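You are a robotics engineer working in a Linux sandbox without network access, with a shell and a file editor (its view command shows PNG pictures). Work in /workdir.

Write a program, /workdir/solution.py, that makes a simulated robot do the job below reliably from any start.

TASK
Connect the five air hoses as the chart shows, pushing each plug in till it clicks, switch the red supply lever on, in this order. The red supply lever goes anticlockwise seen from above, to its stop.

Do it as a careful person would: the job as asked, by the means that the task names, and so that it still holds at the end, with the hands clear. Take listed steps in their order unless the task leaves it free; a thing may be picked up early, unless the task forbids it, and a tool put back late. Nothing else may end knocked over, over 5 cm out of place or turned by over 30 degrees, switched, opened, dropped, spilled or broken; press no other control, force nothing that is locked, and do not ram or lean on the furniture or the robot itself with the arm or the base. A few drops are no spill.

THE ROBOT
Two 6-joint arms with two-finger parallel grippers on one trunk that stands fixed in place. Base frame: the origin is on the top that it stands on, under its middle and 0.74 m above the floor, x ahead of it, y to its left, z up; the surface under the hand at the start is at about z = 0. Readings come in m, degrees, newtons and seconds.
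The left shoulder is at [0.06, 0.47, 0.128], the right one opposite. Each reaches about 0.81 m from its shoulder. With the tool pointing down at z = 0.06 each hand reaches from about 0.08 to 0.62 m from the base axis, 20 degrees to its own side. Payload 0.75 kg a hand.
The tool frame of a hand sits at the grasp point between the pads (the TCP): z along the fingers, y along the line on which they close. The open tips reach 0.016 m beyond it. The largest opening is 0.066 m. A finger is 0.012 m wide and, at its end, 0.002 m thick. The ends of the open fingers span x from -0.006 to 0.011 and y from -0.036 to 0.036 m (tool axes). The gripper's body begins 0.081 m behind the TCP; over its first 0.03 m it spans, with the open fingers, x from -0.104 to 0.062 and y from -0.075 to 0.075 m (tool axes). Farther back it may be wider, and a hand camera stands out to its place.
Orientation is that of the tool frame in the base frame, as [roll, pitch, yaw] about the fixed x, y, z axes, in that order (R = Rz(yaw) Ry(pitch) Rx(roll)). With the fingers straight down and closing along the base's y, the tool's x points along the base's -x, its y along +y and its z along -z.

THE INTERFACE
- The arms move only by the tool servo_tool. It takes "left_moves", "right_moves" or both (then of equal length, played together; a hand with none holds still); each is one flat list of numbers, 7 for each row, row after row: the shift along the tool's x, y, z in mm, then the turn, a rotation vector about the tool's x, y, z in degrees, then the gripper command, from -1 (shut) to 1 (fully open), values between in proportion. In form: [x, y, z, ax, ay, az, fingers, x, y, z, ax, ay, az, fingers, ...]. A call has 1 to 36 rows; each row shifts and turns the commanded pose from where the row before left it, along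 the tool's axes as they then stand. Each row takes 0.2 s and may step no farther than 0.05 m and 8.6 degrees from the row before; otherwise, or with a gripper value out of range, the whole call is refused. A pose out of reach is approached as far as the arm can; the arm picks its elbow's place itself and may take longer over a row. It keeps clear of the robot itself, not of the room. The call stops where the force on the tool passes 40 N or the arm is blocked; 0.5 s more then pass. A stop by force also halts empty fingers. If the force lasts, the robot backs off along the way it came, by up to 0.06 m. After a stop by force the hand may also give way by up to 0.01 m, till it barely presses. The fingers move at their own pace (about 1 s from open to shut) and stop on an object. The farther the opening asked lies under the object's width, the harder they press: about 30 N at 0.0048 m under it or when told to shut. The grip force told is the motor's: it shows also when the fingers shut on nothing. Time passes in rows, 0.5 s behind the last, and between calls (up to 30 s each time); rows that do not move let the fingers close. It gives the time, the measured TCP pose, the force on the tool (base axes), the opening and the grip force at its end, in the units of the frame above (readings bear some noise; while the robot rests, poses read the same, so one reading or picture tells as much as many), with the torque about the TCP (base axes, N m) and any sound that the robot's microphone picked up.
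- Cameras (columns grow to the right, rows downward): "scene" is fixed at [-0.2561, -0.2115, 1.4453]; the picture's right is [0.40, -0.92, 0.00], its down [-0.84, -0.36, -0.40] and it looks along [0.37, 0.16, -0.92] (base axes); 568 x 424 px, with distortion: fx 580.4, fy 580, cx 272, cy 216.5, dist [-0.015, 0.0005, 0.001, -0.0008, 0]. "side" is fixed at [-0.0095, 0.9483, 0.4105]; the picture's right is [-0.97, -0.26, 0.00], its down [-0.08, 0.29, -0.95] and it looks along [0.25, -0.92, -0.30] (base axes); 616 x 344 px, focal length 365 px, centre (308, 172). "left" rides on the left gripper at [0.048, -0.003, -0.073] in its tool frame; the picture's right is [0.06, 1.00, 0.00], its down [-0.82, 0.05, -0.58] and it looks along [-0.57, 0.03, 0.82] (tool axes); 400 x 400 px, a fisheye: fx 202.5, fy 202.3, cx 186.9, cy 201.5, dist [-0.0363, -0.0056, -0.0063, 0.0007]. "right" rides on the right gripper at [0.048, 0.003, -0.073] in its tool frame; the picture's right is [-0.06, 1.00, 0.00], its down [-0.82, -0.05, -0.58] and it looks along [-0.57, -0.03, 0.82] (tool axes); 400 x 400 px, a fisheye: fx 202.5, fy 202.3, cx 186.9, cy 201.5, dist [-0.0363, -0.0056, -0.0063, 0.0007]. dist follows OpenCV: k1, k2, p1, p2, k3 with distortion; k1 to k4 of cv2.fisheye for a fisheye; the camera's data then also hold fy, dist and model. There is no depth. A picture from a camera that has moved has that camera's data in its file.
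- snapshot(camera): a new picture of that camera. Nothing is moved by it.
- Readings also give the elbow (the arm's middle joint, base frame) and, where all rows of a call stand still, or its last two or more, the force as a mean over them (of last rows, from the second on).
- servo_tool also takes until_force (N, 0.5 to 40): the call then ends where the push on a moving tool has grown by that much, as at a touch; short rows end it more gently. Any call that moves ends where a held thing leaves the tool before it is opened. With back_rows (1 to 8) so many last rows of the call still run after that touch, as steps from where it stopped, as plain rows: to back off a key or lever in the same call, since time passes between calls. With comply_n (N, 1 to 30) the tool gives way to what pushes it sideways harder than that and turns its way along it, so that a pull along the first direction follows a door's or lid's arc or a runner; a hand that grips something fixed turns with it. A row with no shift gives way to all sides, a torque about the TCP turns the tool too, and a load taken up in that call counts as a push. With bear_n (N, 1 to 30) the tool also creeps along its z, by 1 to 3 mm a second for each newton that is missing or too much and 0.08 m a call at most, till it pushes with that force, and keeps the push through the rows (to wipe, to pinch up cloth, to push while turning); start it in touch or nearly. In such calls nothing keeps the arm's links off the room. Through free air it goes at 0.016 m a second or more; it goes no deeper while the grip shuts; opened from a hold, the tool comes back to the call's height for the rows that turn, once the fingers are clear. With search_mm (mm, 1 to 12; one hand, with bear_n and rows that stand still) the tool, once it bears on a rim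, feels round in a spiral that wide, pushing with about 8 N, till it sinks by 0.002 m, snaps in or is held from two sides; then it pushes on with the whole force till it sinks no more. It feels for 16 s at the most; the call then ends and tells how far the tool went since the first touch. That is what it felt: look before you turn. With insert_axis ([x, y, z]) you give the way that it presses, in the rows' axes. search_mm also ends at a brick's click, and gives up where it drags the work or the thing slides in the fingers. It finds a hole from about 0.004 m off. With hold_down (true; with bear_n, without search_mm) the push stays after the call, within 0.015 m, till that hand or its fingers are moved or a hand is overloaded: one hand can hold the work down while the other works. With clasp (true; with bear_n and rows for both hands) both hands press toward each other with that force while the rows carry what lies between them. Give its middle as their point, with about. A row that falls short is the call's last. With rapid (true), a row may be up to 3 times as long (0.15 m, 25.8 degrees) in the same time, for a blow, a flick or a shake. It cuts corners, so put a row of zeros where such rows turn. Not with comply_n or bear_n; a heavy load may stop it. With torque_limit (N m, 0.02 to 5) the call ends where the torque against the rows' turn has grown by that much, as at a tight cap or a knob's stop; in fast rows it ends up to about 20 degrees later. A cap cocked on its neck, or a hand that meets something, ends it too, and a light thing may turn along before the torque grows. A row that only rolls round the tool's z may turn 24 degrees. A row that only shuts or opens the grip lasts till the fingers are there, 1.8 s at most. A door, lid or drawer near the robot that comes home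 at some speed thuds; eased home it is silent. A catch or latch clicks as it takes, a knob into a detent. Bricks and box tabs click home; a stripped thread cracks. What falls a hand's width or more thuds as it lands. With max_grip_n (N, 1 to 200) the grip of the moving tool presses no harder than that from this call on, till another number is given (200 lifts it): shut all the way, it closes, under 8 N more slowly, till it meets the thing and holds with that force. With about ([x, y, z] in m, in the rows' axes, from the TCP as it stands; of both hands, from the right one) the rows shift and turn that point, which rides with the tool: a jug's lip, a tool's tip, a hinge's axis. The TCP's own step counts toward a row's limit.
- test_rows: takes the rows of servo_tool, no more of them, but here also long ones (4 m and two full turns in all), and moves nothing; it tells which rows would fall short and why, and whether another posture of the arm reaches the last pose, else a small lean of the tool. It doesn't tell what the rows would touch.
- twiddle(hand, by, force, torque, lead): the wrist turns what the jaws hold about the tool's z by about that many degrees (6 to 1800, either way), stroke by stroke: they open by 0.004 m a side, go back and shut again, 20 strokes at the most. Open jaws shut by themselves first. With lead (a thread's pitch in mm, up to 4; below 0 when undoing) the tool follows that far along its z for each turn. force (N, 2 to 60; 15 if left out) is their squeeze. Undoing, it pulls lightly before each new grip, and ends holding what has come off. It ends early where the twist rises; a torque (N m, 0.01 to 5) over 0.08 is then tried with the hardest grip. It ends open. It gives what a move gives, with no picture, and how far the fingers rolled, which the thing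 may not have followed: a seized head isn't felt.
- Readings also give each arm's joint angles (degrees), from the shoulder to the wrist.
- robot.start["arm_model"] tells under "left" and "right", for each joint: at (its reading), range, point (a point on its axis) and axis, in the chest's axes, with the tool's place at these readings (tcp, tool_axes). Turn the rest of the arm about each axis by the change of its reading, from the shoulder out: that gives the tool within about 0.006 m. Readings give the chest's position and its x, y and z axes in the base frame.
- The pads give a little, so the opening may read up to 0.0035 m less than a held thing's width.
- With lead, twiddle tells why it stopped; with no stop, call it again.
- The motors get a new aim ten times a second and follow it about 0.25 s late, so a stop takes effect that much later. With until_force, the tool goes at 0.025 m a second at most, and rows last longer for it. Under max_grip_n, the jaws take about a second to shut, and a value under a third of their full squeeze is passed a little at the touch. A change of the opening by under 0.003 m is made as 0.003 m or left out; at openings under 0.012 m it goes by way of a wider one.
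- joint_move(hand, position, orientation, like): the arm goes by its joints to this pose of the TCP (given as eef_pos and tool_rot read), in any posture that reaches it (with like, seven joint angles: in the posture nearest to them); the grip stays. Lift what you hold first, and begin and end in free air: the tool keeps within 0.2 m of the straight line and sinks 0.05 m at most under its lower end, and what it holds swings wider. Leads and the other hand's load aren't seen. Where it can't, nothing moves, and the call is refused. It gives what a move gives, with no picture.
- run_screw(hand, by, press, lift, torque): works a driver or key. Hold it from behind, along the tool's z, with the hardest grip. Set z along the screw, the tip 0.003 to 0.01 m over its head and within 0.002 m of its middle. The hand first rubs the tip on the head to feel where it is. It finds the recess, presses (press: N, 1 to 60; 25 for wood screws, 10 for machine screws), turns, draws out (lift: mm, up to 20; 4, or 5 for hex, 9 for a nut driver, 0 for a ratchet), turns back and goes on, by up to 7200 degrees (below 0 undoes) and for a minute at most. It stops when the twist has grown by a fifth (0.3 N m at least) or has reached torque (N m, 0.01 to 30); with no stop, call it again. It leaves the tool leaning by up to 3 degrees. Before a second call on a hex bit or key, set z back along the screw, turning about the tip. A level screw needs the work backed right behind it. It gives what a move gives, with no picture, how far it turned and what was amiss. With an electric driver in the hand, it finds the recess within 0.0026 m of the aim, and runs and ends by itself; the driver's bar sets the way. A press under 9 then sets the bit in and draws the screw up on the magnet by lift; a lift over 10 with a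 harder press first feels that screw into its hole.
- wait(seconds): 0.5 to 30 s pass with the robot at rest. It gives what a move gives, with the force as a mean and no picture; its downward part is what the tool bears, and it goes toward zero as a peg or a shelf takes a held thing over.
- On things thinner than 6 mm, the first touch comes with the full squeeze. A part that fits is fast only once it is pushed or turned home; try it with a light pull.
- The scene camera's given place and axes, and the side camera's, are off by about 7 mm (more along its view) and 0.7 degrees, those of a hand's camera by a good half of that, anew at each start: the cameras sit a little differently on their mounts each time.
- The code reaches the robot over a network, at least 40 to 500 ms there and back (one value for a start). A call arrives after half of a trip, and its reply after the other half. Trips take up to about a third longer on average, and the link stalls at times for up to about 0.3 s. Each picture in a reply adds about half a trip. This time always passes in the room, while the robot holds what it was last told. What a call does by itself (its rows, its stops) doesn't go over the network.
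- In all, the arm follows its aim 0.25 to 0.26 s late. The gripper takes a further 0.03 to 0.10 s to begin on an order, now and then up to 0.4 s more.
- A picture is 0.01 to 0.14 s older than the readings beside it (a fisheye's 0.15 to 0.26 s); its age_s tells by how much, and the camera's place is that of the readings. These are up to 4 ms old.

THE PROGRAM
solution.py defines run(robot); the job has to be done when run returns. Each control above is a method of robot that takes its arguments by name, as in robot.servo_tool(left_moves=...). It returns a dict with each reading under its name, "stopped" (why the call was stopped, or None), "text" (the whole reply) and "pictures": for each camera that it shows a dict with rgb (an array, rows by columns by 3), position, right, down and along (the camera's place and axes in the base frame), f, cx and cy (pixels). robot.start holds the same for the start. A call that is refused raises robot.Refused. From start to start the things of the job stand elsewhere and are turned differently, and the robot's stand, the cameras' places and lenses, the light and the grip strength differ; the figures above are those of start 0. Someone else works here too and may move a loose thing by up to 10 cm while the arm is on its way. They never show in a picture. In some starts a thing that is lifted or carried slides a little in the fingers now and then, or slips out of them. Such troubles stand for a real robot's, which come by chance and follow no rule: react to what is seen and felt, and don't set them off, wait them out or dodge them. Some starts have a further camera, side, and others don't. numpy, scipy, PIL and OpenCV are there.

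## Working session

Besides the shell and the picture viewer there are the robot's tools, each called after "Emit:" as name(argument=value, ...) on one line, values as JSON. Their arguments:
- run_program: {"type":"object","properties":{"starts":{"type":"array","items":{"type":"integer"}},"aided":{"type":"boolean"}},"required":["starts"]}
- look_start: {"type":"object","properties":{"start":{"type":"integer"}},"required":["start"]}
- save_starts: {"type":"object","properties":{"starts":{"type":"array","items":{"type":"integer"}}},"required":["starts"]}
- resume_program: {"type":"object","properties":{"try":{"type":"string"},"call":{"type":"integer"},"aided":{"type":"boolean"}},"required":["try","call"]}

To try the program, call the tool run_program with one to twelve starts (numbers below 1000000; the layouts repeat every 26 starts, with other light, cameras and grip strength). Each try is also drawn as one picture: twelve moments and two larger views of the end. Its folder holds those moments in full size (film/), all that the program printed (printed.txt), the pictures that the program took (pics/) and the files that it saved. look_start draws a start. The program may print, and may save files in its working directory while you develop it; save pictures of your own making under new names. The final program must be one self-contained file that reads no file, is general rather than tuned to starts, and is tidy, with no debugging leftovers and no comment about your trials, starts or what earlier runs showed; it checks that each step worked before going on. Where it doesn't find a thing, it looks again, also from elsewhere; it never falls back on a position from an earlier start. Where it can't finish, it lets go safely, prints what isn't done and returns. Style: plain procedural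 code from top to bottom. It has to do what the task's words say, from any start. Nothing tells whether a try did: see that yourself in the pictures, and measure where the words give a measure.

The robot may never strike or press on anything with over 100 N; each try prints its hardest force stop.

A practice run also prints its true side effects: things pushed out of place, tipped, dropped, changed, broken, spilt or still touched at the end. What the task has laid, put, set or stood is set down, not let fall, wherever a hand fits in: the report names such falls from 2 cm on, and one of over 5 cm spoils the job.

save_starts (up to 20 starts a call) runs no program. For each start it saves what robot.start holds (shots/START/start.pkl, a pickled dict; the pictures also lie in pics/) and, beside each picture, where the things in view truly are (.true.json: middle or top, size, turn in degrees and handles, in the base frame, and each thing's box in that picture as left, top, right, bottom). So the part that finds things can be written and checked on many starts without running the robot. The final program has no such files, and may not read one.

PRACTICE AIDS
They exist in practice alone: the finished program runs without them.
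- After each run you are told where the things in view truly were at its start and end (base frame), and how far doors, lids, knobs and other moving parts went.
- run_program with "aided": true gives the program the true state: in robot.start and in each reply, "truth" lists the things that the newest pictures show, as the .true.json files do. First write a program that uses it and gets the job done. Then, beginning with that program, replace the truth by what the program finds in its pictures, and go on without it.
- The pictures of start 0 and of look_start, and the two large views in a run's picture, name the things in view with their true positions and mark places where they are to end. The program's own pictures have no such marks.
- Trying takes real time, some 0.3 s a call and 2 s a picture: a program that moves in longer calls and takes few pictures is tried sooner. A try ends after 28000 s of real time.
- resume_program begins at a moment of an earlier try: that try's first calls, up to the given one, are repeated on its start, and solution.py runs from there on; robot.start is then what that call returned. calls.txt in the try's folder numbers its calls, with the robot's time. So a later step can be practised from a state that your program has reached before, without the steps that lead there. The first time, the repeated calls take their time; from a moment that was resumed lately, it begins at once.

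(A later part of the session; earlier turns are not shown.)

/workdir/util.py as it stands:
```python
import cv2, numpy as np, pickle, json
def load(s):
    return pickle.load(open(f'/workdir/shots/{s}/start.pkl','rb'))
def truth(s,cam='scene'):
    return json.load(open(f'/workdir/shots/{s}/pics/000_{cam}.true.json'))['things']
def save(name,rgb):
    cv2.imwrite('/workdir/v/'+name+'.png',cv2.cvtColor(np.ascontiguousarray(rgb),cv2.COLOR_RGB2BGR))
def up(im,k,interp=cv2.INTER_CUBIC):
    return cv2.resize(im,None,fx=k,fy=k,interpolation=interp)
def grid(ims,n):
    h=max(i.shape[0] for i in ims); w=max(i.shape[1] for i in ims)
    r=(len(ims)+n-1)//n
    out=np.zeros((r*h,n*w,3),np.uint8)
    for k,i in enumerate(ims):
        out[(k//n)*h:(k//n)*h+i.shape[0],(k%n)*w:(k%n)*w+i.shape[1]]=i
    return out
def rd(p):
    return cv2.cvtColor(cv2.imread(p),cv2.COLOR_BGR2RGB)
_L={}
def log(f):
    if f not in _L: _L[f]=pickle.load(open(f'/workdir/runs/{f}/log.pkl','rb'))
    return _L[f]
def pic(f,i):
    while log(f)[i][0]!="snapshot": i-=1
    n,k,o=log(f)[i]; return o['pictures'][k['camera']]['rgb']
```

```bash
cd /workdir && cat src/10_head.py src/70_main.py src/60_lever.py
```

```text
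"""Connect five air hoses as the chart shows, then switch the supply lever on.

Each hand first calibrates its joints and its camera on the ports, the plugs and its own
fingertips. Then, plug by plug: look, pick the plug from above, bring its stem onto the port's
axis by the hand camera, and push straight until it clicks. The lever comes last.
Lengths are in metres and angles in degrees; poses are true ones in the base frame.
"""
from itertools import permutations, product
from types import SimpleNamespace as Record

import cv2
import numpy as np
from scipy.ndimage import map_coordinates
from scipy.optimize import least_squares, minimize
from scipy.spatial.transform import Rotation

HANDS = ('left', 'right')
SIDE = {'left': 1, 'right': -1}

# Hue and saturation of the coloured hoses against the grey bench.
TINTS = {'green': (135, 0.53), 'blue': (218, 0.68), 'yellow': (45, 0.75), 'red': (1, 0.69)}
COLOURS = ('green', 'blue', 'yellow', 'red', 'black')

# The rail, measured from the point under the lever's pivot: x away from the robot, y to its left.
PORT_NAMES = ('START 2', 'START 1', 'SUPPLY P1', 'SUPPLY P2', 'MAIN 14', 'MAIN 1', 'MAIN 4', 'MAIN 2',
              'CYLINDER A', 'CYLINDER B')
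PORT_X, PORT_Z = -0.052, 0.045
PORT_Y = (0.1400, 0.0950, 0.0255, -0.0240, -0.0945, -0.1405, -0.1865, -0.2325, -0.3060, -0.4205)
PORT_DEPTH = 0.0156
MAIN_VALVE = ((-0.042, -0.256, 0.016), (0.018, -0.072, 0.074))
RAIL_BOXES = (((-0.047, -0.545, 0.0), (0.030, 0.230, 0.015)),
              ((-0.042, -0.490, 0.0), (0.020, 0.165, 0.075)),
              ((-0.052, -0.431, 0.035), (-0.040, 0.150, 0.055)),
              ((-0.010, -0.046, 0.070), (0.010, 0.010, 0.099)),
              ((-0.020, 0.103, 0.070), (0.010, 0.133, 0.085)))
LEVER_Z, LEVER_LENGTH = 0.091, 0.044
CHART_FOOT_X, CHART_SLOPE = 0.075, 58

# A plug, along its axis from the middle of its hexagonal body.
BODY_HALF, BODY_RADIUS, LYING_Z = 0.0125, 0.009, 0.008
STEM_TIP, STEM_RADIUS, COLLAR_END, COLLAR_RADIUS = 0.0281, 0.0029, -0.0205, 0.0043
HOSE_LENGTH, HANGING_LENGTH, BEND_RADIUS = 0.31, 0.18, 0.03
LINE_LENGTH, LINKS, EXTRA_MOVE = 0.35, 10, 5.0

# The room, and the heights at which the hands move.
WALL_Y, LANE_X = -0.572, PORT_X - 0.20
TIP_GAP, CARRY_Z, HOVER_Z, OVER_LOOPS_Z, CRUISE_Z = 0.002, 0.058, 0.075, 0.078, 0.15
LOOKOUT_PITCH = -18
BENCH_CORNER, LITTER_STEP = np.array([-0.1, -0.7]), 0.003
UP = np.array([0.0, 0.0, 1.0])

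# The hand, in the tool frame.
FULL_OPENING, FINGER_TIP_Z = 0.066, 0.016
FINGER_CORNERS = np.array([[0.009, -0.033, 0.016], [0.009, 0.033, 0.016]])
FINGER_ENDS = np.array([[x, y, FINGER_TIP_Z] for x in (-0.004, 0.009) for y in (-0.0102, 0.0102)])
GRIP_X, UNSURE_ANGLES = 0.002, ((-1.5, -3.5), (1.5, 2.0))
JOINTS = [0, 1, 3, 4, 5, 6]
JOINT_STIFFNESS = np.array([70.0, 300.0, 330.0, 78.0, 130.0, 10.0])
UPPER_ARM, FOREARM, ELBOW_OFFSET, WRIST_TO_TCP = 0.306, 0.3, 11.2, 0.2
MAX_STRETCH, MAX_WRIST_TURN, MAX_WRIST_BEND = 0.578, 169, 121
HAND_CORE = np.array([[0, -0.04, -0.085], [0, 0.04, -0.085], [0.01, 0, -0.116], [0, 0, -0.017]])
BASE_CLEARANCE, STEADY_TORQUE = 0.152, 9.2


class Unfinished(Exception):
    """The job cannot be carried on."""


# ---------------------------------------------------------------- geometry

def unit(v):
    return v / np.linalg.norm(v, axis=-1, keepdims=True)


def wrapped(angle):
    return (angle + 180) % 360 - 180


def heading(yaw):
    return np.array([np.cos(np.radians(yaw)), np.sin(np.radians(yaw)), 0.0])


def bearing(v):
    return np.degrees(np.arctan2(v[1], v[0]))


def turn(vector):
    """Rotation matrix of a rotation vector given in radians."""
    return cv2.Rodrigues(np.asarray(vector, float))[0]


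def turn_vector(matrix):
    return Rotation.from_matrix(matrix).as_rotvec()


def attitude(yaw, lean=0.0, pitch=0.0):
    """Axes whose x has this heading, rolled about x by lean and raised by pitch."""
    yaw, lean, pitch = np.radians([yaw, lean, pitch])
    return turn([0, 0, yaw]) @ turn([lean, 0, 0]) @ turn([0, -pitch, 0])


def tool_axes(angles):
    """The tool pointing down, its camera looking along the heading."""
    return attitude(*angles) * [-1, 1, -1]


def tool_angles(axes, near):
    """The angles of a tool with these axes, the heading within half a turn of that of near."""
    yaw, lean, pitch = Rotation.from_matrix(axes * [-1, 1, -1]).as_euler('ZXY', degrees=True)
    return np.array([near[0] + wrapped(yaw - near[0]), lean, -pitch])


def from_rail(rail, points):
    return np.asarray(points) @ attitude(rail[2]).T + [rail[0], rail[1], 0]


def to_rail(rail, points):
    return (np.asarray(points) - [rail[0], rail[1], 0]) @ attitude(rail[2])


def port_place(rail, port):
    return from_rail(rail, [PORT_X, PORT_Y[port], PORT_Z])


def corners(box):
    return np.array([[box[i][0], box[j][1], box[k][2]] for i in (0, 1) for j in (0, 1) for k in (0, 1)])


def ring(x, radius, count=12, phase=0.0):
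    """Points of a circle round the x axis."""
    a = np.radians(phase) + np.arange(count) * 2 * np.pi / count
    return np.c_[np.full(count, x), radius * np.cos(a), radius * np.sin(a)]


# ---------------------------------------------------------------- cameras

def camera_axes(cam):
    return np.array([cam['right'], cam['down'], cam['along']])


def project(cam, points):
    local = (np.asarray(points, float) - cam['position']) @ camera_axes(cam).T
    x, y, z = local[..., 0], local[..., 1], local[..., 2]
    k, r = cam.get('dist', np.zeros(5)), np.hypot(x, y) + 1e-12
    if cam.get('model') == 'fisheye':
        t = np.arctan2(r, z)
        s = t * np.polyval([k[3], k[2], k[1], k[0], 1], t * t) / r
    else:
        t = r / np.maximum(z, 1e-3)
        s = t * np.polyval([k[4], k[1], k[0], 1], t * t) / r
    return np.stack([cam['f'] * x * s + cam['cx'], cam.get('fy', cam['f']) * y * s + cam['cy']], -1)


def pixels_per_metre(cam, point):
    return cam['f'] / np.linalg.norm(point - cam['position'])


def sample(cam, image, points):
    """The image's values where a grid of points is seen."""
    uv = project(cam, points).astype(np.float32)
    return cv2.remap(image, uv[..., 0], uv[..., 1], cv2.INTER_LINEAR)


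def outline(cam, points):
    """Convex outline of these points in the picture."""
    uv = project(cam, points)
    return uv[cv2.convexHull(uv.astype(np.float32), returnPoints=False)[:, 0]]


def outside(polygon, pixels):
    """How far the pixels lie outside a convex outline; negative inside."""
    along = unit(np.roll(polygon, -1, 0) - polygon + 1e-9)
    normals = np.c_[along[:, 1], -along[:, 0]]
    return (pixels @ normals.T - (polygon * normals).sum(1)).max(-1)


# ---------------------------------------------------------------- the arms

def forward(arm, q):
    """Place, axes and Jacobian of the tool at these joint angles (radians)."""
    axes, shift, joint_points, joint_axes = np.eye(3), np.zeros(3), [], []
    for axis, point, change in zip(arm.joint_axes, arm.joint_points, q - arm.model_q):
        joint_points.append(axes @ point + shift)
        joint_axes.append(axes @ axis)
        step = turn(axis * change)
        shift = axes @ (point - step @ point) + shift
        axes = axes @ step
    place = axes @ arm.model_place + shift
    jacobian = np.hstack([np.cross(joint_axes, place - np.array(joint_points)), joint_axes]).T
    return place, axes @ arm.model_axes, jacobian


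def inverse(arm, place, axes, q):
    for _ in range(12):
        at, now, jacobian = forward(arm, q)
        error = np.r_[place - at, turn_vector(axes @ now.T)]
        if np.abs(error).max() < 2e-5:
            break
        step = np.linalg.solve(jacobian.T @ jacobian + 1e-5 * np.eye(6), jacobian.T @ error)
        q = q + step / max(1.0, np.abs(step).max() / 0.5)
    return q


def elbow_rise(wrist):
    """How far the line from the shoulder to the elbow tilts from upright toward the wrist, in radians."""
    stretch = np.linalg.norm(wrist)
    folded = (UPPER_ARM ** 2 + stretch ** 2 - FOREARM ** 2) / (2 * UPPER_ARM * stretch)
    return np.arccos(wrist[2] / stretch) - np.arccos(min(folded, 1.0))


def cramped(arm, place, axes):
    """Whether the hand would come too near the arm's base, or the folded arm lean back against the wall."""
    wrist = place - WRIST_TO_TCP * axes[:, 2] - arm.shoulder
    outward, core = heading(bearing(wrist)), place + HAND_CORE @ axes.T - arm.shoulder
    upper_arm = (UPPER_ARM * np.sin(elbow_rise(wrist) - np.radians(ELBOW_OFFSET)) - 0.02) * outward[1]
    return (min(np.hypot(*wrist[:2]) + 0.015, np.hypot(core[:, 0], core[:, 1]).min()) < BASE_CLEARANCE
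            or arm.shoulder[1] + upper_arm - 0.025 * abs(outward[0]) < WALL_Y)


def reach_left(arm, place, angles):
    """How much farther the arm could stretch at this pose; below zero where it cannot get there."""
    axes = tool_axes(angles)
    wrist = place - WRIST_TO_TCP * axes[:, 2] - arm.shoulder
    azimuth, rise = bearing(wrist), elbow_rise(wrist)
    forearm = unit(wrist - UPPER_ARM * (np.sin(rise) * heading(azimuth) + np.cos(rise) * UP)) @ axes
    roll = angles[0] - azimuth + wrapped(bearing(forearm * [-1, -1, 1]) - angles[0] + azimuth)
    if (abs(roll) > MAX_WRIST_TURN or np.degrees(np.arccos(forearm[2])) > MAX_WRIST_BEND or abs(azimuth) > 140
            or cramped(arm, place, axes)):
        return -1.0
    return MAX_STRETCH - np.linalg.norm(wrist)


def within_reach(arm, place, angles):
    """The place, shifted toward the shoulder or away from it as far as the arm needs."""
    axes = tool_axes(angles)
    wrist = place - WRIST_TO_TCP * axes[:, 2] - arm.shoulder
    outward = heading(bearing(wrist))
    place = place + min(np.sqrt((MAX_STRETCH - 0.005) ** 2 - wrist[2] ** 2) - np.hypot(*wrist[:2]), 0) * outward
    shifted = (place + shift * outward for shift in np.arange(0, 0.25, 0.005))
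    return next((at for at in shifted if not cramped(arm, at, axes)), place)


def read_pose(reply, hand):
    axes = Rotation.from_euler('xyz', reply[hand + '_tool_rot'], degrees=True).as_matrix()
    return np.array(reply[hand + '_eef_pos']), axes


def take_readings(job, reply):
    job.reply = reply
    for arm in job.arms.values():
        rough = np.radians(reply[arm.hand + '_joint angles'])[JOINTS]
        arm.q = inverse(arm, *read_pose(reply, arm.hand), rough)
        arm.force = np.array(reply[arm.hand + '_ft_force'])  #dev
        arm.width = reply[arm.hand + '_gripper_width']


def make_arm(start, hand):
    """errors: joint offsets, then the camera's shift and turn on its mount."""
    model, chest, cam = start['arm_model'][hand], np.array(start['chest position']), start['pictures'][hand]
    place, axes = read_pose(start, hand)
    model_axes = Rotation.from_matrix(np.array(model['tool_axes']).T).as_matrix()
    mount_axes = Rotation.from_matrix(camera_axes(cam) @ axes).as_matrix()
    return Record(hand=hand, side=SIDE[hand], model_q=np.radians(model['at'])[JOINTS],
                  joint_axes=unit(np.array(model['axis'])[JOINTS]),
                  joint_points=np.array(model['point'])[JOINTS] + chest,
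                  shoulder=np.array(model['point'][1]) + chest,
                  model_place=np.array(model['tcp']) + chest, model_axes=model_axes,
                  mount_place=axes.T @ (cam['position'] - place), mount_axes=mount_axes,
                  errors=np.zeros(12), command=(place, axes), place=place, angles=np.zeros(3),
                  opening=FULL_OPENING, fingers=None, corner_pixels=None, adrift=False, doubts=0)


def tool_pose(arm):
    """Where the tool truly is, by the last readings."""
    return forward(arm, arm.q + arm.errors[:6])[:2]


def placed_camera(arm, cam, place, axes, errors):
    """The hand's camera as it truly stands on a tool with this pose."""
    right, down, along = turn(errors[9:]) @ arm.mount_axes @ axes.T
    position = place + axes @ (arm.mount_place + errors[6:9] @ arm.mount_axes)
    return dict(cam, position=position, right=right, down=down, along=along, tool=(place, axes))


def true_camera(arm, cam, errors=None):
    errors = arm.errors if errors is None else errors
    return placed_camera(arm, cam, *forward(arm, cam['q'] + errors[:6])[:2], errors)


def snapshot(job, arm):
    cam = dict(job.robot.snapshot(camera=arm.hand)['pictures'][arm.hand], hand=arm.hand)
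    axes = Rotation.from_matrix(camera_axes(cam).T @ arm.mount_axes).as_matrix()
    cam['q'] = inverse(arm, cam['position'] - axes @ arm.mount_place, axes, arm.q)
    cam['image'] = balanced(cam['rgb'])
    cam['soft'] = cv2.GaussianBlur(np.sqrt(cam['image']), (0, 0), 0.8)
    return true_camera(arm, cam)


def play(job, arm, poses, **options):
    """Run the hand through these commanded poses, one row each. Tells whether it got through."""
    grip = float(np.clip(2 * arm.opening / FULL_OPENING - 1, -1, 1))
    for first in range(0, len(poses), 36):
        rows = []
        for place, axes in poses[first:first + 36]:
            rows += [*(arm.command[1].T @ (place - arm.command[0]) * 1000),
                     *np.degrees(turn_vector(arm.command[1].T @ axes)), grip]
            arm.command = (place, axes)
        rows = [round(float(value), 4) for value in rows]
        take_readings(job, job.robot.servo_tool(**{arm.hand + '_moves': rows}, **options))
        job.heard += str(job.reply.get('heard', ''))
        job.popped |= 'pop' in str(job.reply.get('heard', ''))
        if job.reply['stopped'] or 'out of reach' in job.reply['text']:
            print('   STOPPED', arm.hand, job.reply['time'], (job.reply['stopped'] or 'short ' + job.reply['text'].split('can: ')[1])[:100])  #dev
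            arm.command, arm.adrift = read_pose(job.reply, arm.hand), True
            arm.place, arm.angles = tool_pose(arm)[0], tool_angles(tool_pose(arm)[1], arm.angles)
            return False
    return True


def steps_between(start, end, step, degrees=8.0):
    """Commanded poses from one (excluded) to another, none farther than a row may go."""
    vector = turn_vector(end[1] @ start[1].T)
    count = int(np.ceil(max(np.linalg.norm(end[0] - start[0]) / step,
                            np.degrees(np.linalg.norm(vector)) / degrees, 1e-6)))
    return [(start[0] + (end[0] - start[0]) * t, turn(vector * t) @ start[1])
            for t in np.arange(1, count + 1) / count]


def move(job, arm, *legs, rest=0, **options):
    """Take the tool along legs of (place, angles, metres a row), then keep still for rest rows."""
    poses, q = [arm.command], arm.q + arm.errors[:6]
    for place, angles, step in legs:
        place, angles = np.array(place, float), np.array(angles, float)
        count = int(np.ceil(max(np.linalg.norm(place - arm.place) / step,
                                np.linalg.norm(angles - arm.angles) / 7.5, 1e-6)))
        for t in np.arange(1, count + 1) / count:
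            at, axes = arm.place + (place - arm.place) * t, tool_axes(arm.angles + (angles - arm.angles) * t)
            q = inverse(arm, at, axes, q)
            true, read = forward(arm, q), forward(arm, q - arm.errors[:6])
            poses += steps_between(poses[-1], (at + read[0] - true[0], read[1] @ true[1].T @ axes), 0.049, 8.5)
        arm.place, arm.angles = place, angles
    return play(job, arm, poses[1:] + poses[-1:] * rest, **options)


def set_fingers(job, arm, opening):
    arm.opening = opening
    play(job, arm, [arm.command])


def regain_command(job, arm):
    """Rows are relative, and a stop leaves their origin unknown: in free air, set it anew."""
    place, axes = arm.command
    try:
        take_readings(job, job.robot.joint_move(
            hand=arm.hand, position=place.tolist(), like=list(job.reply[arm.hand + '_joint angles']),
            orientation=Rotation.from_matrix(axes).as_euler('xyz', degrees=True).tolist()))
        arm.adrift = bool(job.reply['stopped'])
    except job.robot.Refused as refusal:
        print('The', arm.hand, 'arm could not be set anew:', refusal)


# ---------------------------------------------------------------- the job

def connect_hoses(job):
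    job.servers = [[arm for arm in job.arms.values() if seating_lean(job, arm, port, 10) is not None]
                   for port in range(len(PORT_Y))]
    last, idle, firm = job.arms['right'], 0, []
    for _ in range(60):
        look_round(job, last)
        move = next_move(job)
        if move:
            make_move(job, move)
            last, idle = move.grasp.arm, 0
        else:
            idle += 1
        if job.popped or idle == 2 or len(job.seated) == len(PORT_Y):
            firm, job.popped = [port for port in sorted(job.seated) if secure(job, port)], False
        if len(job.seated) == len(PORT_Y) or idle == 3:
            break
        if job.reply['time'] > (3600): break  #dev
    checked = firm if len(job.seated) == len(PORT_Y) else job.seated
    missing = ['%s hose to %s' % (colour, PORT_NAMES[port]) for colour in COLOURS for port in job.wiring[colour]
               if port not in checked]
    if missing:
        raise Unfinished('not connected: ' + ', '.join(missing) + '; the supply lever is left off')


def run(robot):
    job = Record(robot=robot, arms={hand: make_arm(robot.start, hand) for hand in HANDS}, heard='', popped=False,
                 rail=None, wiring=None, views=[], marks=[], seated={}, plugs=[],
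                 phantoms=[], failures=[], misses=[], shifts=[], snags=[])
    take_readings(job, robot.start)
    try:
        get_bearings(job)
        survey(job)
        connect_hoses(job)
        switch_on(job)
        print('All five hoses are connected and the supply is on.')
    except Unfinished as reason:
        print('Not done:', reason)
    for arm in job.arms.values():
        park(job, arm)


# ---------------------------------------------------------------- the lever

LEVER_ANGLES = (0, 0, 25)


def lever_angle(job, cam):
    """How far the lever stands anticlockwise from OFF, or None where it is not seen."""
    red = colour_maps(cam['image'], 3)['red']
    handle = plane_grid([0, 0, LEVER_Z + 0.003], [1, 0, 0], [0, 1, 0],
                        (0.018, LEVER_LENGTH - 0.002), (-0.004, 0.0045), 0.001)
    angles = np.arange(-15, 106)
    handles = [from_rail(job.rail, handle @ attitude(angle - 90).T) for angle in angles]
    cover = np.array([sample(cam, red, points).mean() for points in handles])
    return angles[cover > 0.85 * cover.max()].mean() if cover.max() > 0.5 else None


def look_at_lever(job, arm):
    arm.opening = FULL_OPENING
    for back, aside in ((0.0, 0.0), (0.02, 0.02), (0.02, -0.03)):
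        place, angles = from_rail(job.rail, [-0.03 - back, aside - 0.012, CRUISE_Z]), (job.rail[2], 0, 0)
        travel(job, arm, within_reach(arm, place, angles), angles)
        angle = lever_angle(job, snapshot(job, arm))
        if angle is not None:
            return angle
    raise Unfinished('the supply lever was not found')


def switch_on(job):
    """Push the lever round with the shut fingers until it is felt and seen to stand at its stop."""
    arm = job.arms['left']
    angles = np.array([job.rail[2], 0, 0]) + LEVER_ANGLES

    def behind(angle, gap, height=0.0):
        """The fingertips beside the handle as it stands at this angle."""
        tip = from_rail(job.rail, attitude(angle - 90) @ [0.033, -0.011 - gap, LEVER_Z + 0.001 + height])
        return tip - tool_axes(angles) @ [0.0025, 0, 0.010]

    park(job, other_arm(job, arm))
    angle = look_at_lever(job, arm)
    for _ in range(3):
        arm.opening = 0.0
        travel(job, arm, behind(angle, 0.010, 0.04), angles)
        move(job, arm, (behind(angle, 0.010, 0.02), angles, 0.008), rest=2)
        lead = np.clip(behind(angle, 0.010, 0.02) - tool_pose(arm)[0], -0.008, 0.008) * UP
        move(job, arm, (behind(angle, 0.010) + lead, angles, 0.008), rest=2)
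        print('   lever', angle, mm(tool_pose(arm)[0] - behind(angle, 0.010)))  #dev
        strokes = [(now, 0.003) for now in np.arange(angle, 90, 15)]
        strokes += [(90, past) for past in np.arange(0.005, 0.031, 0.005)]
        for now, past in strokes:
            before = tool_pose(arm)[0]
            through = move(job, arm, (behind(now, -past) + lead, angles, 0.004), rest=1)
            lead += np.clip(behind(now, -past) - tool_pose(arm)[0], -0.002, 0.002) * UP
            print('   ', now, past, mm(tool_pose(arm)[0] - before), arm.force, job.reply.get('heard'))  #dev
            if not through or past > 0.018 and (tool_pose(arm)[0] - before) @ heading(job.rail[2] + 90) < 0.0008:
                break
        move(job, arm, (behind(90, 0.008) + lead, angles, 0.008), (behind(90, 0.008, 0.05), angles, 0.015))
        angle = look_at_lever(job, arm)
        print('   lever now', angle)  #dev
        if angle > 86:
            return
    raise Unfinished('the supply lever is not at its stop')
```

```bash
cd /workdir && cat src/40_plan.py
```

```text
# ---------------------------------------------------------------- planning a grasp

HAND_BODY = np.array([[x, y, z] for x in (-0.104, -0.05, 0.0, 0.062) for y in (-0.075, -0.03, 0.03, 0.075)
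                      for z in (-0.081, -0.14)] + [[x, y, -0.064] for x in (0.03, 0.07) for y in (-0.022, 0.022)])


def seated_box(port):
    """Round a seated plug and the stiff first stretch of its hose."""
    low = np.array([PORT_X + COLLAR_END - BODY_HALF - 0.012, PORT_Y[port] - BODY_RADIUS, PORT_Z - BODY_RADIUS])
    return low, np.array([PORT_X, PORT_Y[port] + BODY_RADIUS, PORT_Z + BODY_RADIUS])


def room_for_hand(job, place, angles, opening):
    """How near the hand comes to the rail, the plugs seated in it, the wall and the robot's feet."""
    points = np.vstack([finger_points(opening, -1), finger_points(opening, 1), HAND_BODY])
    points = place + points @ tool_axes(angles).T
    boxes = np.array(list(RAIL_BOXES) + [seated_box(port) for port in job.seated])
    local = to_rail(job.rail, points)[:, None]
    beyond = np.maximum(boxes[:, 0] - local, local - boxes[:, 1])
    rail = (np.linalg.norm(np.maximum(beyond, 0), axis=2) + np.minimum(beyond.max(2), 0)).min()
    feet = min(np.maximum(np.linalg.norm(points[:, :2] - middle, axis=1) - radius, points[:, 2] - top).min()
               for middle, radius, top in robot_posts(job))
    return min(rail, feet - 0.008, points[:, 1].min() - WALL_Y)


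def grip_place(place, angles):
    """Where the tool stands when it holds a plug lying there, the lower fingertip just off the bench."""
    axes = tool_axes(angles)
    height = TIP_GAP - (FINGER_ENDS @ axes[2]).min()
    along = (LYING_Z - height - axes[2, 0] * GRIP_X) / axes[2, 2]
    return np.r_[place[:2], LYING_Z] - axes @ [GRIP_X, 0, along]


def seating_lean(job, arm, port, pitch, spare=0.02):
    """The least lean with which this arm reaches the port holding a plug at this pitch, or None."""
    place = port_place(job.rail, port) - 0.013 * heading(job.rail[2]) + 0.009 * UP
    for lean in (0, 5, 10, 15):
        angles = (job.rail[2], -lean * arm.side, pitch)
        if reach_left(arm, place, angles) > spare:
            return angles[1]
    return None


def clutter_cost(plug, opening, skew):
    """How much of other things the fingers would land on or sweep in."""
    local = NEAR_PLUG @ attitude(skew)
    x, y = np.abs(local[..., 0]), np.abs(local[..., 1])
    swept = (x < 0.011) & (y < opening / 2 + 0.004)
    brushed = (x < 0.014) & (y < opening / 2 + 0.009) & (plug.clutter > 2)
    return plug.clutter[swept | brushed].sum() / 40


def hose_end(job, colour, port):
    """1 for the port of a hose's left end, -1 for that of its right one."""
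    return 1 if port == min(job.wiring[colour]) else -1


def bent_yaw(job, yaw, end):
    """A plug's heading, counted so that turning it to the rail's bends the hose into a plain U."""
    return job.rail[2] + 110 * end + wrapped(yaw - job.rail[2] - 110 * end)


def grasps(job, arm, plug, port=None):
    """This arm's best way to take the plug for each way round the wrist can turn, cheapest first.

    With a port, only the one that can seat the plug there.
    """
    if np.linalg.norm((plug.place - arm.shoulder)[:2]) > 0.67:
        return []
    if port is None:
        yaws, leans = wrapped(plug.yaw) + np.array([0, -180, 180, -360, 360]), (0, -12, 12, -24, 24)
        pitches = {pitch: 0 for pitch in (10, 0, -15, 20)}
    else:
        yaws, leans = [bent_yaw(job, plug.yaw, hose_end(job, plug.colour, port))], (0, -12, 12)
        pitches = {pitch: seating_lean(job, arm, port, pitch) for pitch in (10, 0, 20)}
    ways = []
    for skew, opening in product((0, -10, 10, -20, 20), (0.038, 0.031, 0.026)):
        if opening > 0.024 + 0.0006 * abs(skew):
            fingers = (skew / 15) ** 2 + (0.038 - opening) ** 2 / 0.00015 + clutter_cost(plug, opening, skew)
            ways += [(fingers + abs(pitch - 10) / 25 + abs(later) / 15 + (lean / 12) ** 2, skew, lean, pitch, opening)
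                     for lean in leans for pitch, later in pitches.items() if later is not None]
    found = []
    for yaw in [yaw for yaw in yaws if abs(yaw - bearing(plug.place - arm.shoulder)) < 200]:
        best, reaches = Record(cost=np.inf), {}
        for cost, skew, lean, pitch, opening in sorted(ways):
            if cost > best.cost:
                break
            angles = (yaw + skew, lean, pitch)
            if angles not in reaches:
                place = grip_place(plug.place, angles)
                reaches[angles] = place, min(reach_left(arm, place + up * UP, angles) for up in (0, 0.05))
            place, reach = reaches[angles]
            room = room_for_hand(job, place, angles, opening) if reach > 0.004 else 0
            cost += max(0.008 - room, 0) * 200 + max(0.02 - reach, 0) * 40 + trouble(job, plug, angles)
            if room > 0.002 and cost < best.cost:
                best = Record(cost=cost, arm=arm, plug=plug, angles=np.array(angles), place=place, opening=opening,
                              reversed=abs(wrapped(yaw - plug.yaw)) > 90)
        found += [best] if best.cost < np.inf else []
    return sorted(found, key=lambda grasp: grasp.cost)


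def trouble(job, plug, angles):
    """What speaks against a grasp because ones like it have failed."""
    return sum(1.8 + 2.5 * np.exp(-(np.linalg.norm(angles - tried) / 12) ** 2) for colour, place, tried in job.failures
               if colour == plug.colour and np.linalg.norm(place - plug.place) < 0.025)


# ---------------------------------------------------------------- foreseeing how the hoses will lie
# Seen from above, a hose is a line of complex numbers x + iy from the middle of one plug to that of the other.

def flat(place):
    return place[0] + 1j * place[1]


def flats(things):
    return np.array([flat(thing.place) for thing in things])


def phasor(yaw):
    return np.exp(1j * np.radians(yaw))


def on_rail(job, points):
    return (points - flat(job.rail)) * phasor(-job.rail[2])


def ramp(value, low, high):
    return np.clip((value - low) / (high - low), 0, 1)


def free_ports(job, colour):
    return [port for port in job.wiring[colour] if port not in job.seated]


def seated_end(job, port):
    colour = next(colour for colour, ports in job.wiring.items() if port in ports)
    return Record(colour=colour, place=port_place(job.rail, port) - BODY_HALF * heading(job.rail[2]), yaw=job.rail[2])


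def anchor_of(job, colour):
    """The pose of the hose's one seated plug, or None."""
    return next((seated_end(job, port) for port in job.wiring[colour] if port in job.seated), None)


def other_end(job, plug):
    """The pose of the other plug on this one's hose; a guess where it has not been seen."""
    mates = [other for other in job.plugs if other.colour == plug.colour and other is not plug]
    guess = Record(place=plug.place - LINE_LENGTH * heading(plug.yaw), yaw=plug.yaw + 180)
    return anchor_of(job, plug.colour) or (mates + [guess])[0]


def hose_lines(starts, end):
    """The lines from plugs with these poses to the other end of their hose."""
    t, last = np.linspace(0, 1, LINKS + 1), flat(end.place)
    first, way = np.array([[flat(start.place), phasor(start.yaw)] for start in starts]).T[..., None]
    bulge = LINE_LENGTH + 1.1 * np.maximum(LINE_LENGTH - np.abs(last - first), 0)
    return first + (last - first) * t * t * (3 - 2 * t) + bulge * t * (t - 1) * ((1 - t) * way + t * phasor(end.yaw))


def end_yaw(lines):
    """The heading of the plug at the start of each line."""
    return np.angle(lines[..., 0] - lines[..., 1], deg=True)


def carrying_paths(job, starts, places):
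    """The ways along which plugs are carried to these places: the long ones lead out round the front of the rail."""
    t, start, end = np.linspace(0, 1, 17)[1:], on_rail(job, starts)[:, None], on_rail(job, places)[:, None]
    x = (start + (end - start) * t).real
    x += ramp(np.minimum(t, 1 - t), 0, 0.3) * (np.abs((end - start).imag) > 0.06) * np.minimum(LANE_X + 0.03 - x, 0)
    return flat(job.rail) + (x + 1j * (start + (end - start) * ramp(t, 0, 0.7)).imag) * phasor(job.rail[2])


def shoving_cost(paths, loose_ends, length):
    """What speaks against each path of the hand: a stiff hose may shove its loose end to the bench's back edge."""
    end, farthest = loose_ends, loose_ends.real
    for hand in paths.T:
        end = hand + np.clip(np.abs(end - hand), 0.7 * length, length) * phasor(np.angle(end - hand, deg=True))
        farthest = np.minimum(farthest, end.real)
    return 16 * ramp(-farthest, -0.02, 0.08) * (farthest < loose_ends.real - 0.01)


def dragged(job, lines, places, turns):
    """The lines after their first plugs have been carried to these places and turned by so much on the way.

    Each link follows the one before it as far as the hose bends. Also gives the trailing plugs' tracks and risks.
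    """
    lines = lines * np.ones((len(places), 1))
    paths, yaw, tracks = carrying_paths(job, lines[:, 0], places), end_yaw(lines), []
    risks = shoving_cost(paths, lines[:, -1], LINE_LENGTH)
    for t, hand in zip(np.linspace(0, 1, 17)[1:], paths.T):
        before, way = lines + 0.7 * np.gradient(lines, axis=1), -phasor(yaw + turns * ramp(t, 0, 0.85))
        lines[:, 0] = hand
        for link, limit in enumerate(np.linspace(9, 55, LINKS)):
            bend = np.angle((before[:, link + 1] - lines[:, link]) / way, deg=True)
            way = way * phasor(0.28 * bend + 0.72 * np.clip(bend, -limit, limit))
            lines[:, link + 1] = lines[:, link] + way * LINE_LENGTH / LINKS
        tracks.append(lines[:, -1].copy())
    return lines, np.transpose(tracks), risks


def loop_line(job, colour):
    left, right = (seated_end(job, port) for port in sorted(job.wiring[colour]))
    return hose_lines([left], right)[0]


def inside_loop(job, colour, points):
    """How far the points lie within the loop that this hose makes once it is connected; negative outside."""
    line = loop_line(job, colour)
    return ((np.asarray(points)[..., None] - line[:-1]) * phasor(-np.angle(np.diff(line), deg=True))).imag.min(-1)


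def near_loops(job, points, margin):
    """From 0 for points that far outside all connected hoses' loops to 1 for those in one or on its edge."""
    inside = [inside_loop(job, colour, points) for colour in COLOURS if not free_ports(job, colour)]
    return ramp(np.max(inside, 0), -margin, -margin / 2) if inside else np.zeros(np.shape(points))


def gap_between(paths, line):
    """How near each of these paths comes to a line."""
    points = np.interp(np.linspace(0, LINKS, 3 * LINKS + 1), range(LINKS + 1), line)
    return np.abs(paths[..., None] - points).min((-1, -2))


def note_lines(job):
    job.lines = {plug.colour: hose_lines([plug], other_end(job, plug))[0] for plug in job.plugs}


# ---------------------------------------------------------------- choosing what to do next
# Costs are counted so that picking a plug up once more than needed costs EXTRA_MOVE.

def awkwardness(job, colour, lines, port):
    """What it costs before the first plug of each line can go into the port."""
    places, excess = lines[:, 0], np.inf
    yaws = bent_yaw(job, end_yaw(lines), hose_end(job, colour, port))
    for arm in job.servers[port]:
        offset = places - flat(arm.shoulder)
        excess = np.minimum(excess, np.maximum(np.abs(np.abs(offset) - 0.38) - 0.16, 0) / 0.07
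                            + np.maximum(np.abs(yaws - np.angle(offset, deg=True)) - 150, 0) / 40)
    cornered = (ramp(np.abs(places), 0.12, 0.06) + ramp(on_rail(job, places).real - PORT_X, -0.075, -0.025)
                + near_loops(job, places, 0.03) / 2)
    return EXTRA_MOVE * (np.minimum(excess + cornered, 1) + 0.15 * excess + cornered)


def at_rail_foot(job, port, points, far):
    """Whether the points are so near this port that a plug seated there would be in the way of the hand."""
    offset = on_rail(job, points)
    return (offset.real > PORT_X - far) & (np.abs(offset.imag - PORT_Y[port]) < far - 0.03)


def aftermath(job, colour, lines, port):
    """What is left to do for a loose hose after the first plug of each line has gone into the port.

    Also gives the trailing plugs' tracks.
    """
    last, end = next(other for other in job.wiring[colour] if other != port), hose_end(job, colour, port)
    turns = job.rail[2] - bent_yaw(job, end_yaw(lines), end)
    after, tracks, risks = dragged(job, lines, np.full(len(lines), flat(seated_end(job, port).place)), turns)
    return (1.5 * awkwardness(job, colour, after[:, ::-1], last) + 5 * at_rail_foot(job, port, after[:, -1], 0.13)
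            + np.maximum(np.abs(end * turns + 80) - 90, 0) / 12 + risks), tracks


def prospects(job, colour, lines):
    """What it costs beyond the plain moves to connect a hose that lies along each line, its first plug loose."""
    ports = free_ports(job, colour)
    if len(ports) == 1:
        return 1.5 * awkwardness(job, colour, lines, ports[0])
    return np.min([awkwardness(job, colour, way, port) + aftermath(job, colour, way, port)[0]
                   for way in (lines, lines[:, ::-1]) for port in ports], 0)


def covering_cost(job, colour, other, lines):
    """What speaks against connecting one hose while another lies loose along each of these lines."""
    (left, right), inside = sorted(job.wiring[colour]), inside_loop(job, colour, lines)
    hose = 12 * ramp(inside.max(1), -0.03, 0.0)
    plugs = 6 * ramp(inside[:, [0, -1]], -0.055, -0.025).sum(1)
    at_foot = 4 * np.any([at_rail_foot(job, port, lines[:, [0, -1]], 0.1) for port in (left, right)], (0, 2))
    stiff = PORT_Y[left] - PORT_Y[right] > 0.7 * HOSE_LENGTH
    return hose + plugs + at_foot + 8 * (stiff and any(left < port < right for port in free_ports(job, other)))


def hindrances(job):
    """For each ordered pair of loose hoses, what speaks against connecting the first before the second."""
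    return {(colour, other): covering_cost(job, colour, other, job.lines[other][None])[0]
            + 4 * ((colour, other) in job.riders) for colour, other in permutations(job.lines, 2)}


def hindrance_of(table, colour):
    return sum(cost for (first, _), cost in table.items() if first == colour)


def sweeping_cost(job, colour, tracks):
    """What speaks against a trailing plug's tracks: it catches on the hoses that it is drawn across."""
    moving = np.abs(tracks - tracks[:, :1]) > 0.02
    loose = sum(ramp(gap_between(np.where(moving, tracks, np.inf), line), 0.025, 0.012)
                for other, line in job.lines.items() if other != colour)
    return 3 * loose + 4 * (moving * near_loops(job, tracks, 0.02)).max(1)


def winding_cost(job, plug, places):
    """What speaks against carrying the plug to each place: crossing a hose that lies on its own winds it round that."""
    cost = np.zeros(len(places))
    for rider in [rider for colour, rider in job.riders if colour == plug.colour]:
        line = job.lines[rider] if rider in job.lines else loop_line(job, rider)
        local = (line - flat(plug.place)) / (places - flat(plug.place) + 1e-9)[:, None]
        first, link = local[:, :-1], np.diff(local)
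        meets = (first - link * first.imag / (link.imag + 1e-9)).real
        cost += 10 * ((first.imag * (first + link).imag < 0) & (meets > 0) & (meets < 1)).any(1)
    return cost


def leaving_cost(job, plug, lines, focus):
    """What it costs to go on after the plug has been moved so that its hose is left along each of these lines.

    Either this hose is connected next, or another one whose way has been cleared.
    """
    colour, places, table = plug.colour, lines[:, 0], hindrances(job)
    left, before = (prospects(job, colour, state) for state in (lines, job.lines[colour][None]))
    going_on = left + (hindrance_of(table, colour) if not focus or colour in focus else np.inf)
    cost = (8 * litter_at(job, places) + 6 * near_loops(job, places, 0.04) + 6 * ramp(np.abs(lines).min(1), 0.08, 0.04)
            + 2 * np.abs(places - flat(plug.place)))
    for other, line in job.lines.items():
        if other != colour:
            across = ramp(gap_between(lines, line), 0.03, 0.015)
            change = covering_cost(job, other, colour, lines) + 4 * across - table[other, colour]
            cleared = 3 + 0.5 * (hindrance_of(table, other) + change) + np.maximum(left - before, 0)
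            going_on = np.where((change < -2) & (not focus or other in focus), np.minimum(going_on, cleared), going_on)
            cost += (2 * across + 0.2 * np.maximum(change, change / 4)
                     + 4 * ramp(np.abs(places[:, None] - line[[0, -1]]), 0.06, 0.025).sum(1))
    in_the_open = (places.real > 0.02) & (on_rail(job, places).real < PORT_X - 0.07)
    return np.where(in_the_open & (np.abs(places - flat(plug.place)) > 0.02), cost + going_on, np.inf)


def resting_places(job, plug, focus):
    """Where the plug could be laid down with its hose at ease, and what each place costs: cheapest first."""
    anchor, far_end, spots = anchor_of(job, plug.colour), other_end(job, plug), []
    if anchor is None:
        ahead, across = np.arange(0.05, job.rail[0] + PORT_X - 0.1, 0.03), np.arange(-0.39, 0.43, 0.04)
        for x, y, bend in product(ahead, across, (0, -35, 35)):
            place = np.array([x, y, LYING_Z])
            spots.append(Record(place=place, yaw=plug.yaw + wrapped(bearing(place - far_end.place) + bend - plug.yaw),
                                cost=abs(bend) / 70 + 30 * max(HOSE_LENGTH - np.linalg.norm(place - far_end.place), 0)))
        lines, tracks, risks = dragged(job, hose_lines([plug], far_end), flats(spots),
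                                       np.array([spot.yaw - plug.yaw for spot in spots]))
        costs = (leaving_cost(job, plug, lines, focus) + sweeping_cost(job, plug.colour, tracks) + risks
                 + 4 * near_loops(job, lines, 0.02).max(1))
    else:
        end = hose_end(job, plug.colour, free_ports(job, plug.colour)[0])
        for arc, chord, bend in product(range(-45, 166, 15), (1.0, 0.85), (0, -25, 25)):
            way = chord * (HOSE_LENGTH + 0.01) * np.sinc(arc / 360) * heading(job.rail[2] + end * (180 - arc / 2))
            place = anchor.place + COLLAR_END * heading(anchor.yaw) + way
            spots.append(Record(place=np.r_[place[:2], LYING_Z], yaw=job.rail[2] + end * (180 - arc) + bend,
                                cost=abs(bend) / 50 + 3 * (1 - chord) + max(arc - 90, 0) / 60))
        costs = leaving_cost(job, plug, hose_lines(spots, anchor), focus)
    for spot, cost in zip(spots, costs + winding_cost(job, plug, flats(spots))):
        spot.cost += cost
    return sorted((spot for spot in spots if spot.cost < np.inf), key=lambda spot: spot.cost)


def laying_angles(job, grasp, spot):
    """The tool's angles when it lays the plug on the spot, or None where the arm cannot do that."""
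    yaw, ports = grasp.plug.yaw, free_ports(job, grasp.plug.colour)
    if len(ports) == 1:
        yaw = bent_yaw(job, yaw, hose_end(job, grasp.plug.colour, ports[0]))
    angles = grasp.angles + [spot.yaw - yaw, 0, 0]
    return angles if fits_at(job, grasp.arm, grip_place(spot.place, angles), angles) else None


def fits_at(job, arm, place, angles):
    """Whether the hand can stand there and rise from there."""
    return (min(reach_left(arm, place + up * UP, angles) for up in (0, 0.05)) > 0.004
            and room_for_hand(job, place, angles, 0.03) > 0.012)


def pinned_length(job, plug):
    """How far behind the plug a connected hose lies over its hose, within a hand's width; else zero."""
    return max([point.length for point in plug.hose for colour in point.under
                if point.length < 0.065 and not free_ports(job, colour)] + [0])


def lifting_cost(job, plug):
    """What speaks against lifting the plug: other hoses that would come up with it."""
    snagged = sum(colour == plug.colour and np.linalg.norm(place - plug.place) < 0.04 for colour, place in job.snags)
    return 8.0 * (snagged + bool(pinned_length(job, plug))) + 2.0 * any(point.under for point in plug.hose[:6])


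def lever_arm(job, arm, port):
    """How far the port's axis passes from the arm's first joint, which bears most of the push."""
    return abs((port_place(job.rail, port) - arm.shoulder) @ heading(job.rail[2] + 90))


def seatings(job, plug, focus):
    """Moves that take the plug to a port."""
    ports, line = free_ports(job, plug.colour), hose_lines([plug], other_end(job, plug))
    for port in ports if not focus or plug.colour in focus else []:
        cost = hindrance_of(hindrances(job), plug.colour) + winding_cost(job, plug, flats([seated_end(job, port)]))[0]
        if len(ports) == 2:
            left, tracks = aftermath(job, plug.colour, line, port)
            cost += (left + sweeping_cost(job, plug.colour, tracks))[0]
        for arm in job.servers[port]:
            weakness = 30 * max(lever_arm(job, arm, port) - 0.45, 0) + job.misses.count((arm.hand, port))
            for grasp in grasps(job, arm, plug, port):
                yield Record(kind='seat', grasp=grasp, port=port, cost=cost + weakness)


def shiftings(job, plug, focus):
    """Moves that lay the plug where it can be taken better, or out of the way of another hose."""
    spots = resting_places(job, plug, focus)
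    for arm in job.arms.values():
        near = [spot for spot in spots if np.linalg.norm((spot.place - arm.shoulder)[:2]) < 0.6][:80]
        for grasp in grasps(job, arm, plug) if near else []:
            spot = next((spot for spot in near if laying_angles(job, grasp, spot) is not None), None)
            if spot:
                yield Record(kind='shift', grasp=grasp, spot=spot, cost=EXTRA_MOVE - 1.5 + spot.cost)


def pulls_from(job, plug, pinch):
    """Where the plug could be drawn by this point of its hose, and what speaks against each pull itself."""
    anchor, far_end, pulls = anchor_of(job, plug.colour), other_end(job, plug), []
    trailing, leading = pinch.length - COLLAR_END, HOSE_LENGTH - pinch.length
    for way, far in product(range(-160, 181, 20), (0.07, 0.11, 0.15)):
        by = far * heading(job.rail[2] + 180 + way)
        end, back = pinch.place + by, plug.place - pinch.place - by
        if np.linalg.norm(back) > trailing + 0.04 and (
                anchor is None or np.linalg.norm(end - anchor.place) < leading - 0.035):
            path = flat(pinch.place) + np.linspace(0, flat(by), 6)[None]
            risk = 0 if anchor else shoving_cost(path, flats([far_end]), leading - COLLAR_END)[0]
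            cost = abs(way) / 100 + 10 * pinch.length + 8 * near_loops(job, path, 0.04).max() + risk
            pulls.append(Record(place=end + trailing * unit(back), yaw=bearing(back), by=by, cost=cost))
    return pulls


def tuggings(job, plug, focus):
    """Moves that draw the plug out into the open by its hose."""
    for pinch in [point for point in plug.hose[1::2] if pinned_length(job, plug) + 0.025 < point.length < 0.21]:
        pulls = pulls_from(job, plug, pinch)
        costs = leaving_cost(job, plug, hose_lines(pulls, other_end(job, plug)), focus) if pulls else np.inf
        if np.isinf(costs).all():
            continue
        costs += [pull.cost for pull in pulls]
        pinch.clutter = clutter_round(pinch.cam, pinch)
        for grasp in [grasp for arm in job.arms.values() for grasp in grasps(job, arm, pinch)[:2]]:
            for i in np.argsort(costs)[:np.isfinite(costs).sum()]:
                if all(fits_at(job, grasp.arm, grasp.place + share * pulls[i].by, grasp.angles) for share in (1, 0.6)):
                    yield Record(kind='tug', grasp=grasp, pull=pulls[i].by, cost=EXTRA_MOVE + 2 + costs[i])
                    break


def moves_for(job, plug, focus):
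    """What can be done with this plug: records with a kind, a grasp and a cost, which counts what is left to do.

    While hoses of the focus colours are being finished, other plugs are only moved out of their way.
    """
    lifting, shifting, moves = lifting_cost(job, plug), 1.5 * job.shifts.count(plug.colour), []
    kinds = [] if plug.hidden else [(seatings, lifting), (shiftings, lifting + shifting)]
    for kind, extra in kinds + [(tuggings, 2 + shifting)]:
        for move in kind(job, plug, focus):
            move.plug, move.cost = plug, move.cost + move.grasp.cost + 3 * plug.doubt + extra
            moves.append(move)
    return moves
```

```bash
cd /workdir && ls runs/027_start130 runs/027_start130/film; ls runs/027_start130/pics | wc -l; cat story.py pics.py; grep -n "look \|MAIN 1$\|MAIN 1 \|held\|inspect" runs/027_start130/dev.txt | cut -c1-220 | sed -n 25,90p
```

```text
runs/027_start130:
calls.txt
dev.txt
film
film.png
log.pkl
pics
printed.txt
solution.py

runs/027_start130/film:
00_0s.png
01_36s.png
02_92s.png
03_120s.png
04_181s.png
05_255s.png
06_352s.png
07_488s.png
08_673s.png
09_788s.png
10_923s.png
11_1065s.png
246
# python3 story.py folder [first last] : top views (mosaic of the lookout pictures) at each look of a run
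from core import *; from util import *
import sys,re
f=sys.argv[1]; L=open(f'runs/{f}/dev.txt').read().splitlines(); lg=log(f)
groups=[];cur=[]
for l in L:
    s=l.strip()
    if s.startswith('[pic'): cur.append(int(s.split()[1]))
    elif s.startswith('look'):
        groups.append(cur[-int(s.split()[1]):]); cur=[]
a,b=(int(sys.argv[2]),int(sys.argv[3])) if len(sys.argv)>3 else (0,99)
arms={h:make_arm(lg[0][2],h) for h in HANDS}
g=plane_grid([0.45,0.5,0.012],[-1,0,0],[0,-1,0],(0,0.47),(0,0.96),0.0019)
ims=[]
for grp in groups[a:b]:
    acc=np.zeros(g.shape,np.float32); w=np.zeros(g.shape[:2],np.float32)
    for i in grp:
        h=lg[i][1]['camera']; cam=lg[i][2]['pictures'][h]
        if h=='scene': continue
        uv=project(cam,g); im=balanced(cam['rgb'])
        free=np.ones((400,400),np.float32)
        cv2.fillPoly(free,[np.array([[0,215],[125,152],[135,165],[75,330],[100,399],[0,399]]),np.array([[399,215],[245,152],[238,165],[305,330],[280,399],[399,399]])],0)
        rr=np.hypot(*(np.mgrid[:400,:400]-np.array([200,190])[:,None,None])); free[rr>195]=0
        ww=sample(cam,free,g)/np.linalg.norm(g-cam['position'],axis=2)**2
        better=ww>w; acc[better]=sample(cam,im,g)[better]; w=np.maximum(w,ww)
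    out=np.clip(acc*140,0,255).astype(np.uint8); cv2.putText(out,'%d #%d'%(groups.index(grp),grp[0]),(2,16),0,0.6,(255,255,0),2); ims.append(out)
save('a',grid(ims,3))
# python3 pics.py folder:i,j,k folder:i ...  [-s scale] [-n cols]
from util import *; import sys
a=sys.argv[1:]; s=1.0; n=3; crop=None
if '-s' in a: i=a.index('-s'); s=float(a[i+1]); del a[i:i+2]
if '-n' in a: i=a.index('-n'); n=int(a[i+1]); del a[i:i+2]
if '-c' in a: a.remove('-c'); crop=(slice(110,290),slice(120,260))
ims=[]
for x in a:
    f,I=x.split(':')
    for i in I.split(','):
        im=pic(f,int(i)); im=up(im[crop] if crop else im,s).copy(); cv2.putText(im,f[-2:]+' '+i,(2,14),0,0.5,(255,255,0),1); ims.append(im)
save('a',grid(ims,n))
378:   held True score 0.45 body 1.00 hose 0.80 [ 3.  -0.   9.4] [ 0. 10. 29.] TRUTH err [0.6 0.6 0.1] pitch err -0.6
413:The blue hose has clicked into MAIN 1
417:  look 3 yel(0.09,0.03,-101) yel(0.16,0.37,77) 
425:  look 3 yel(0.05,-0.07,-133) yel(0.15,0.25,88) 
437:   held True score 0.43 body 1.00 hose 0.80 [3.8 0.2 9. ] [ 0.  10.   1.3] TRUTH err [0.5 0.7 0.3] pitch err 0.3
459:  look 3 yel(0.11,0.10,-124) 
471:   held True score 0.43 body 1.00 hose 1.00 [2.2 0.3 9.5] [ 0.  10.   0.6] TRUTH err [1.1 0.5 1.1] pitch err -0.3
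491:   inspect 0 -0.3 score 0.44 filled 1.00 side 0.4
493:   inspect 1 0.5 score 0.39 filled 1.00 side 0.4
495:   inspect 2 0.4 score 0.39 filled 1.00 side 0.1
497:   inspect 3 0.4 score 0.39 filled 1.00 side -0.8
499:   inspect 4 -0.1 score 0.45 filled 1.00 side 0.5
501:   inspect 5 3.2 score 0.38 filled 1.00 side -0.2
520:   inspect 5 2.8 score 0.38 filled 1.00 side -0.3
539:   inspect 5 3.1 score 0.39 filled 1.00 side -0.1
558:   inspect 5 2.8 score 0.39 filled 1.00 side 0.2
560:   inspect 6 -0.3 score 0.39 filled 1.00 side 0.7
562:   inspect 7 0.1 score 0.44 filled 1.00 side -0.5
564:   inspect 8 0.3 score 0.43 filled 1.00 side 0.3
566:   inspect 9 0.6 score 0.45 filled 1.00 side 0.2
```

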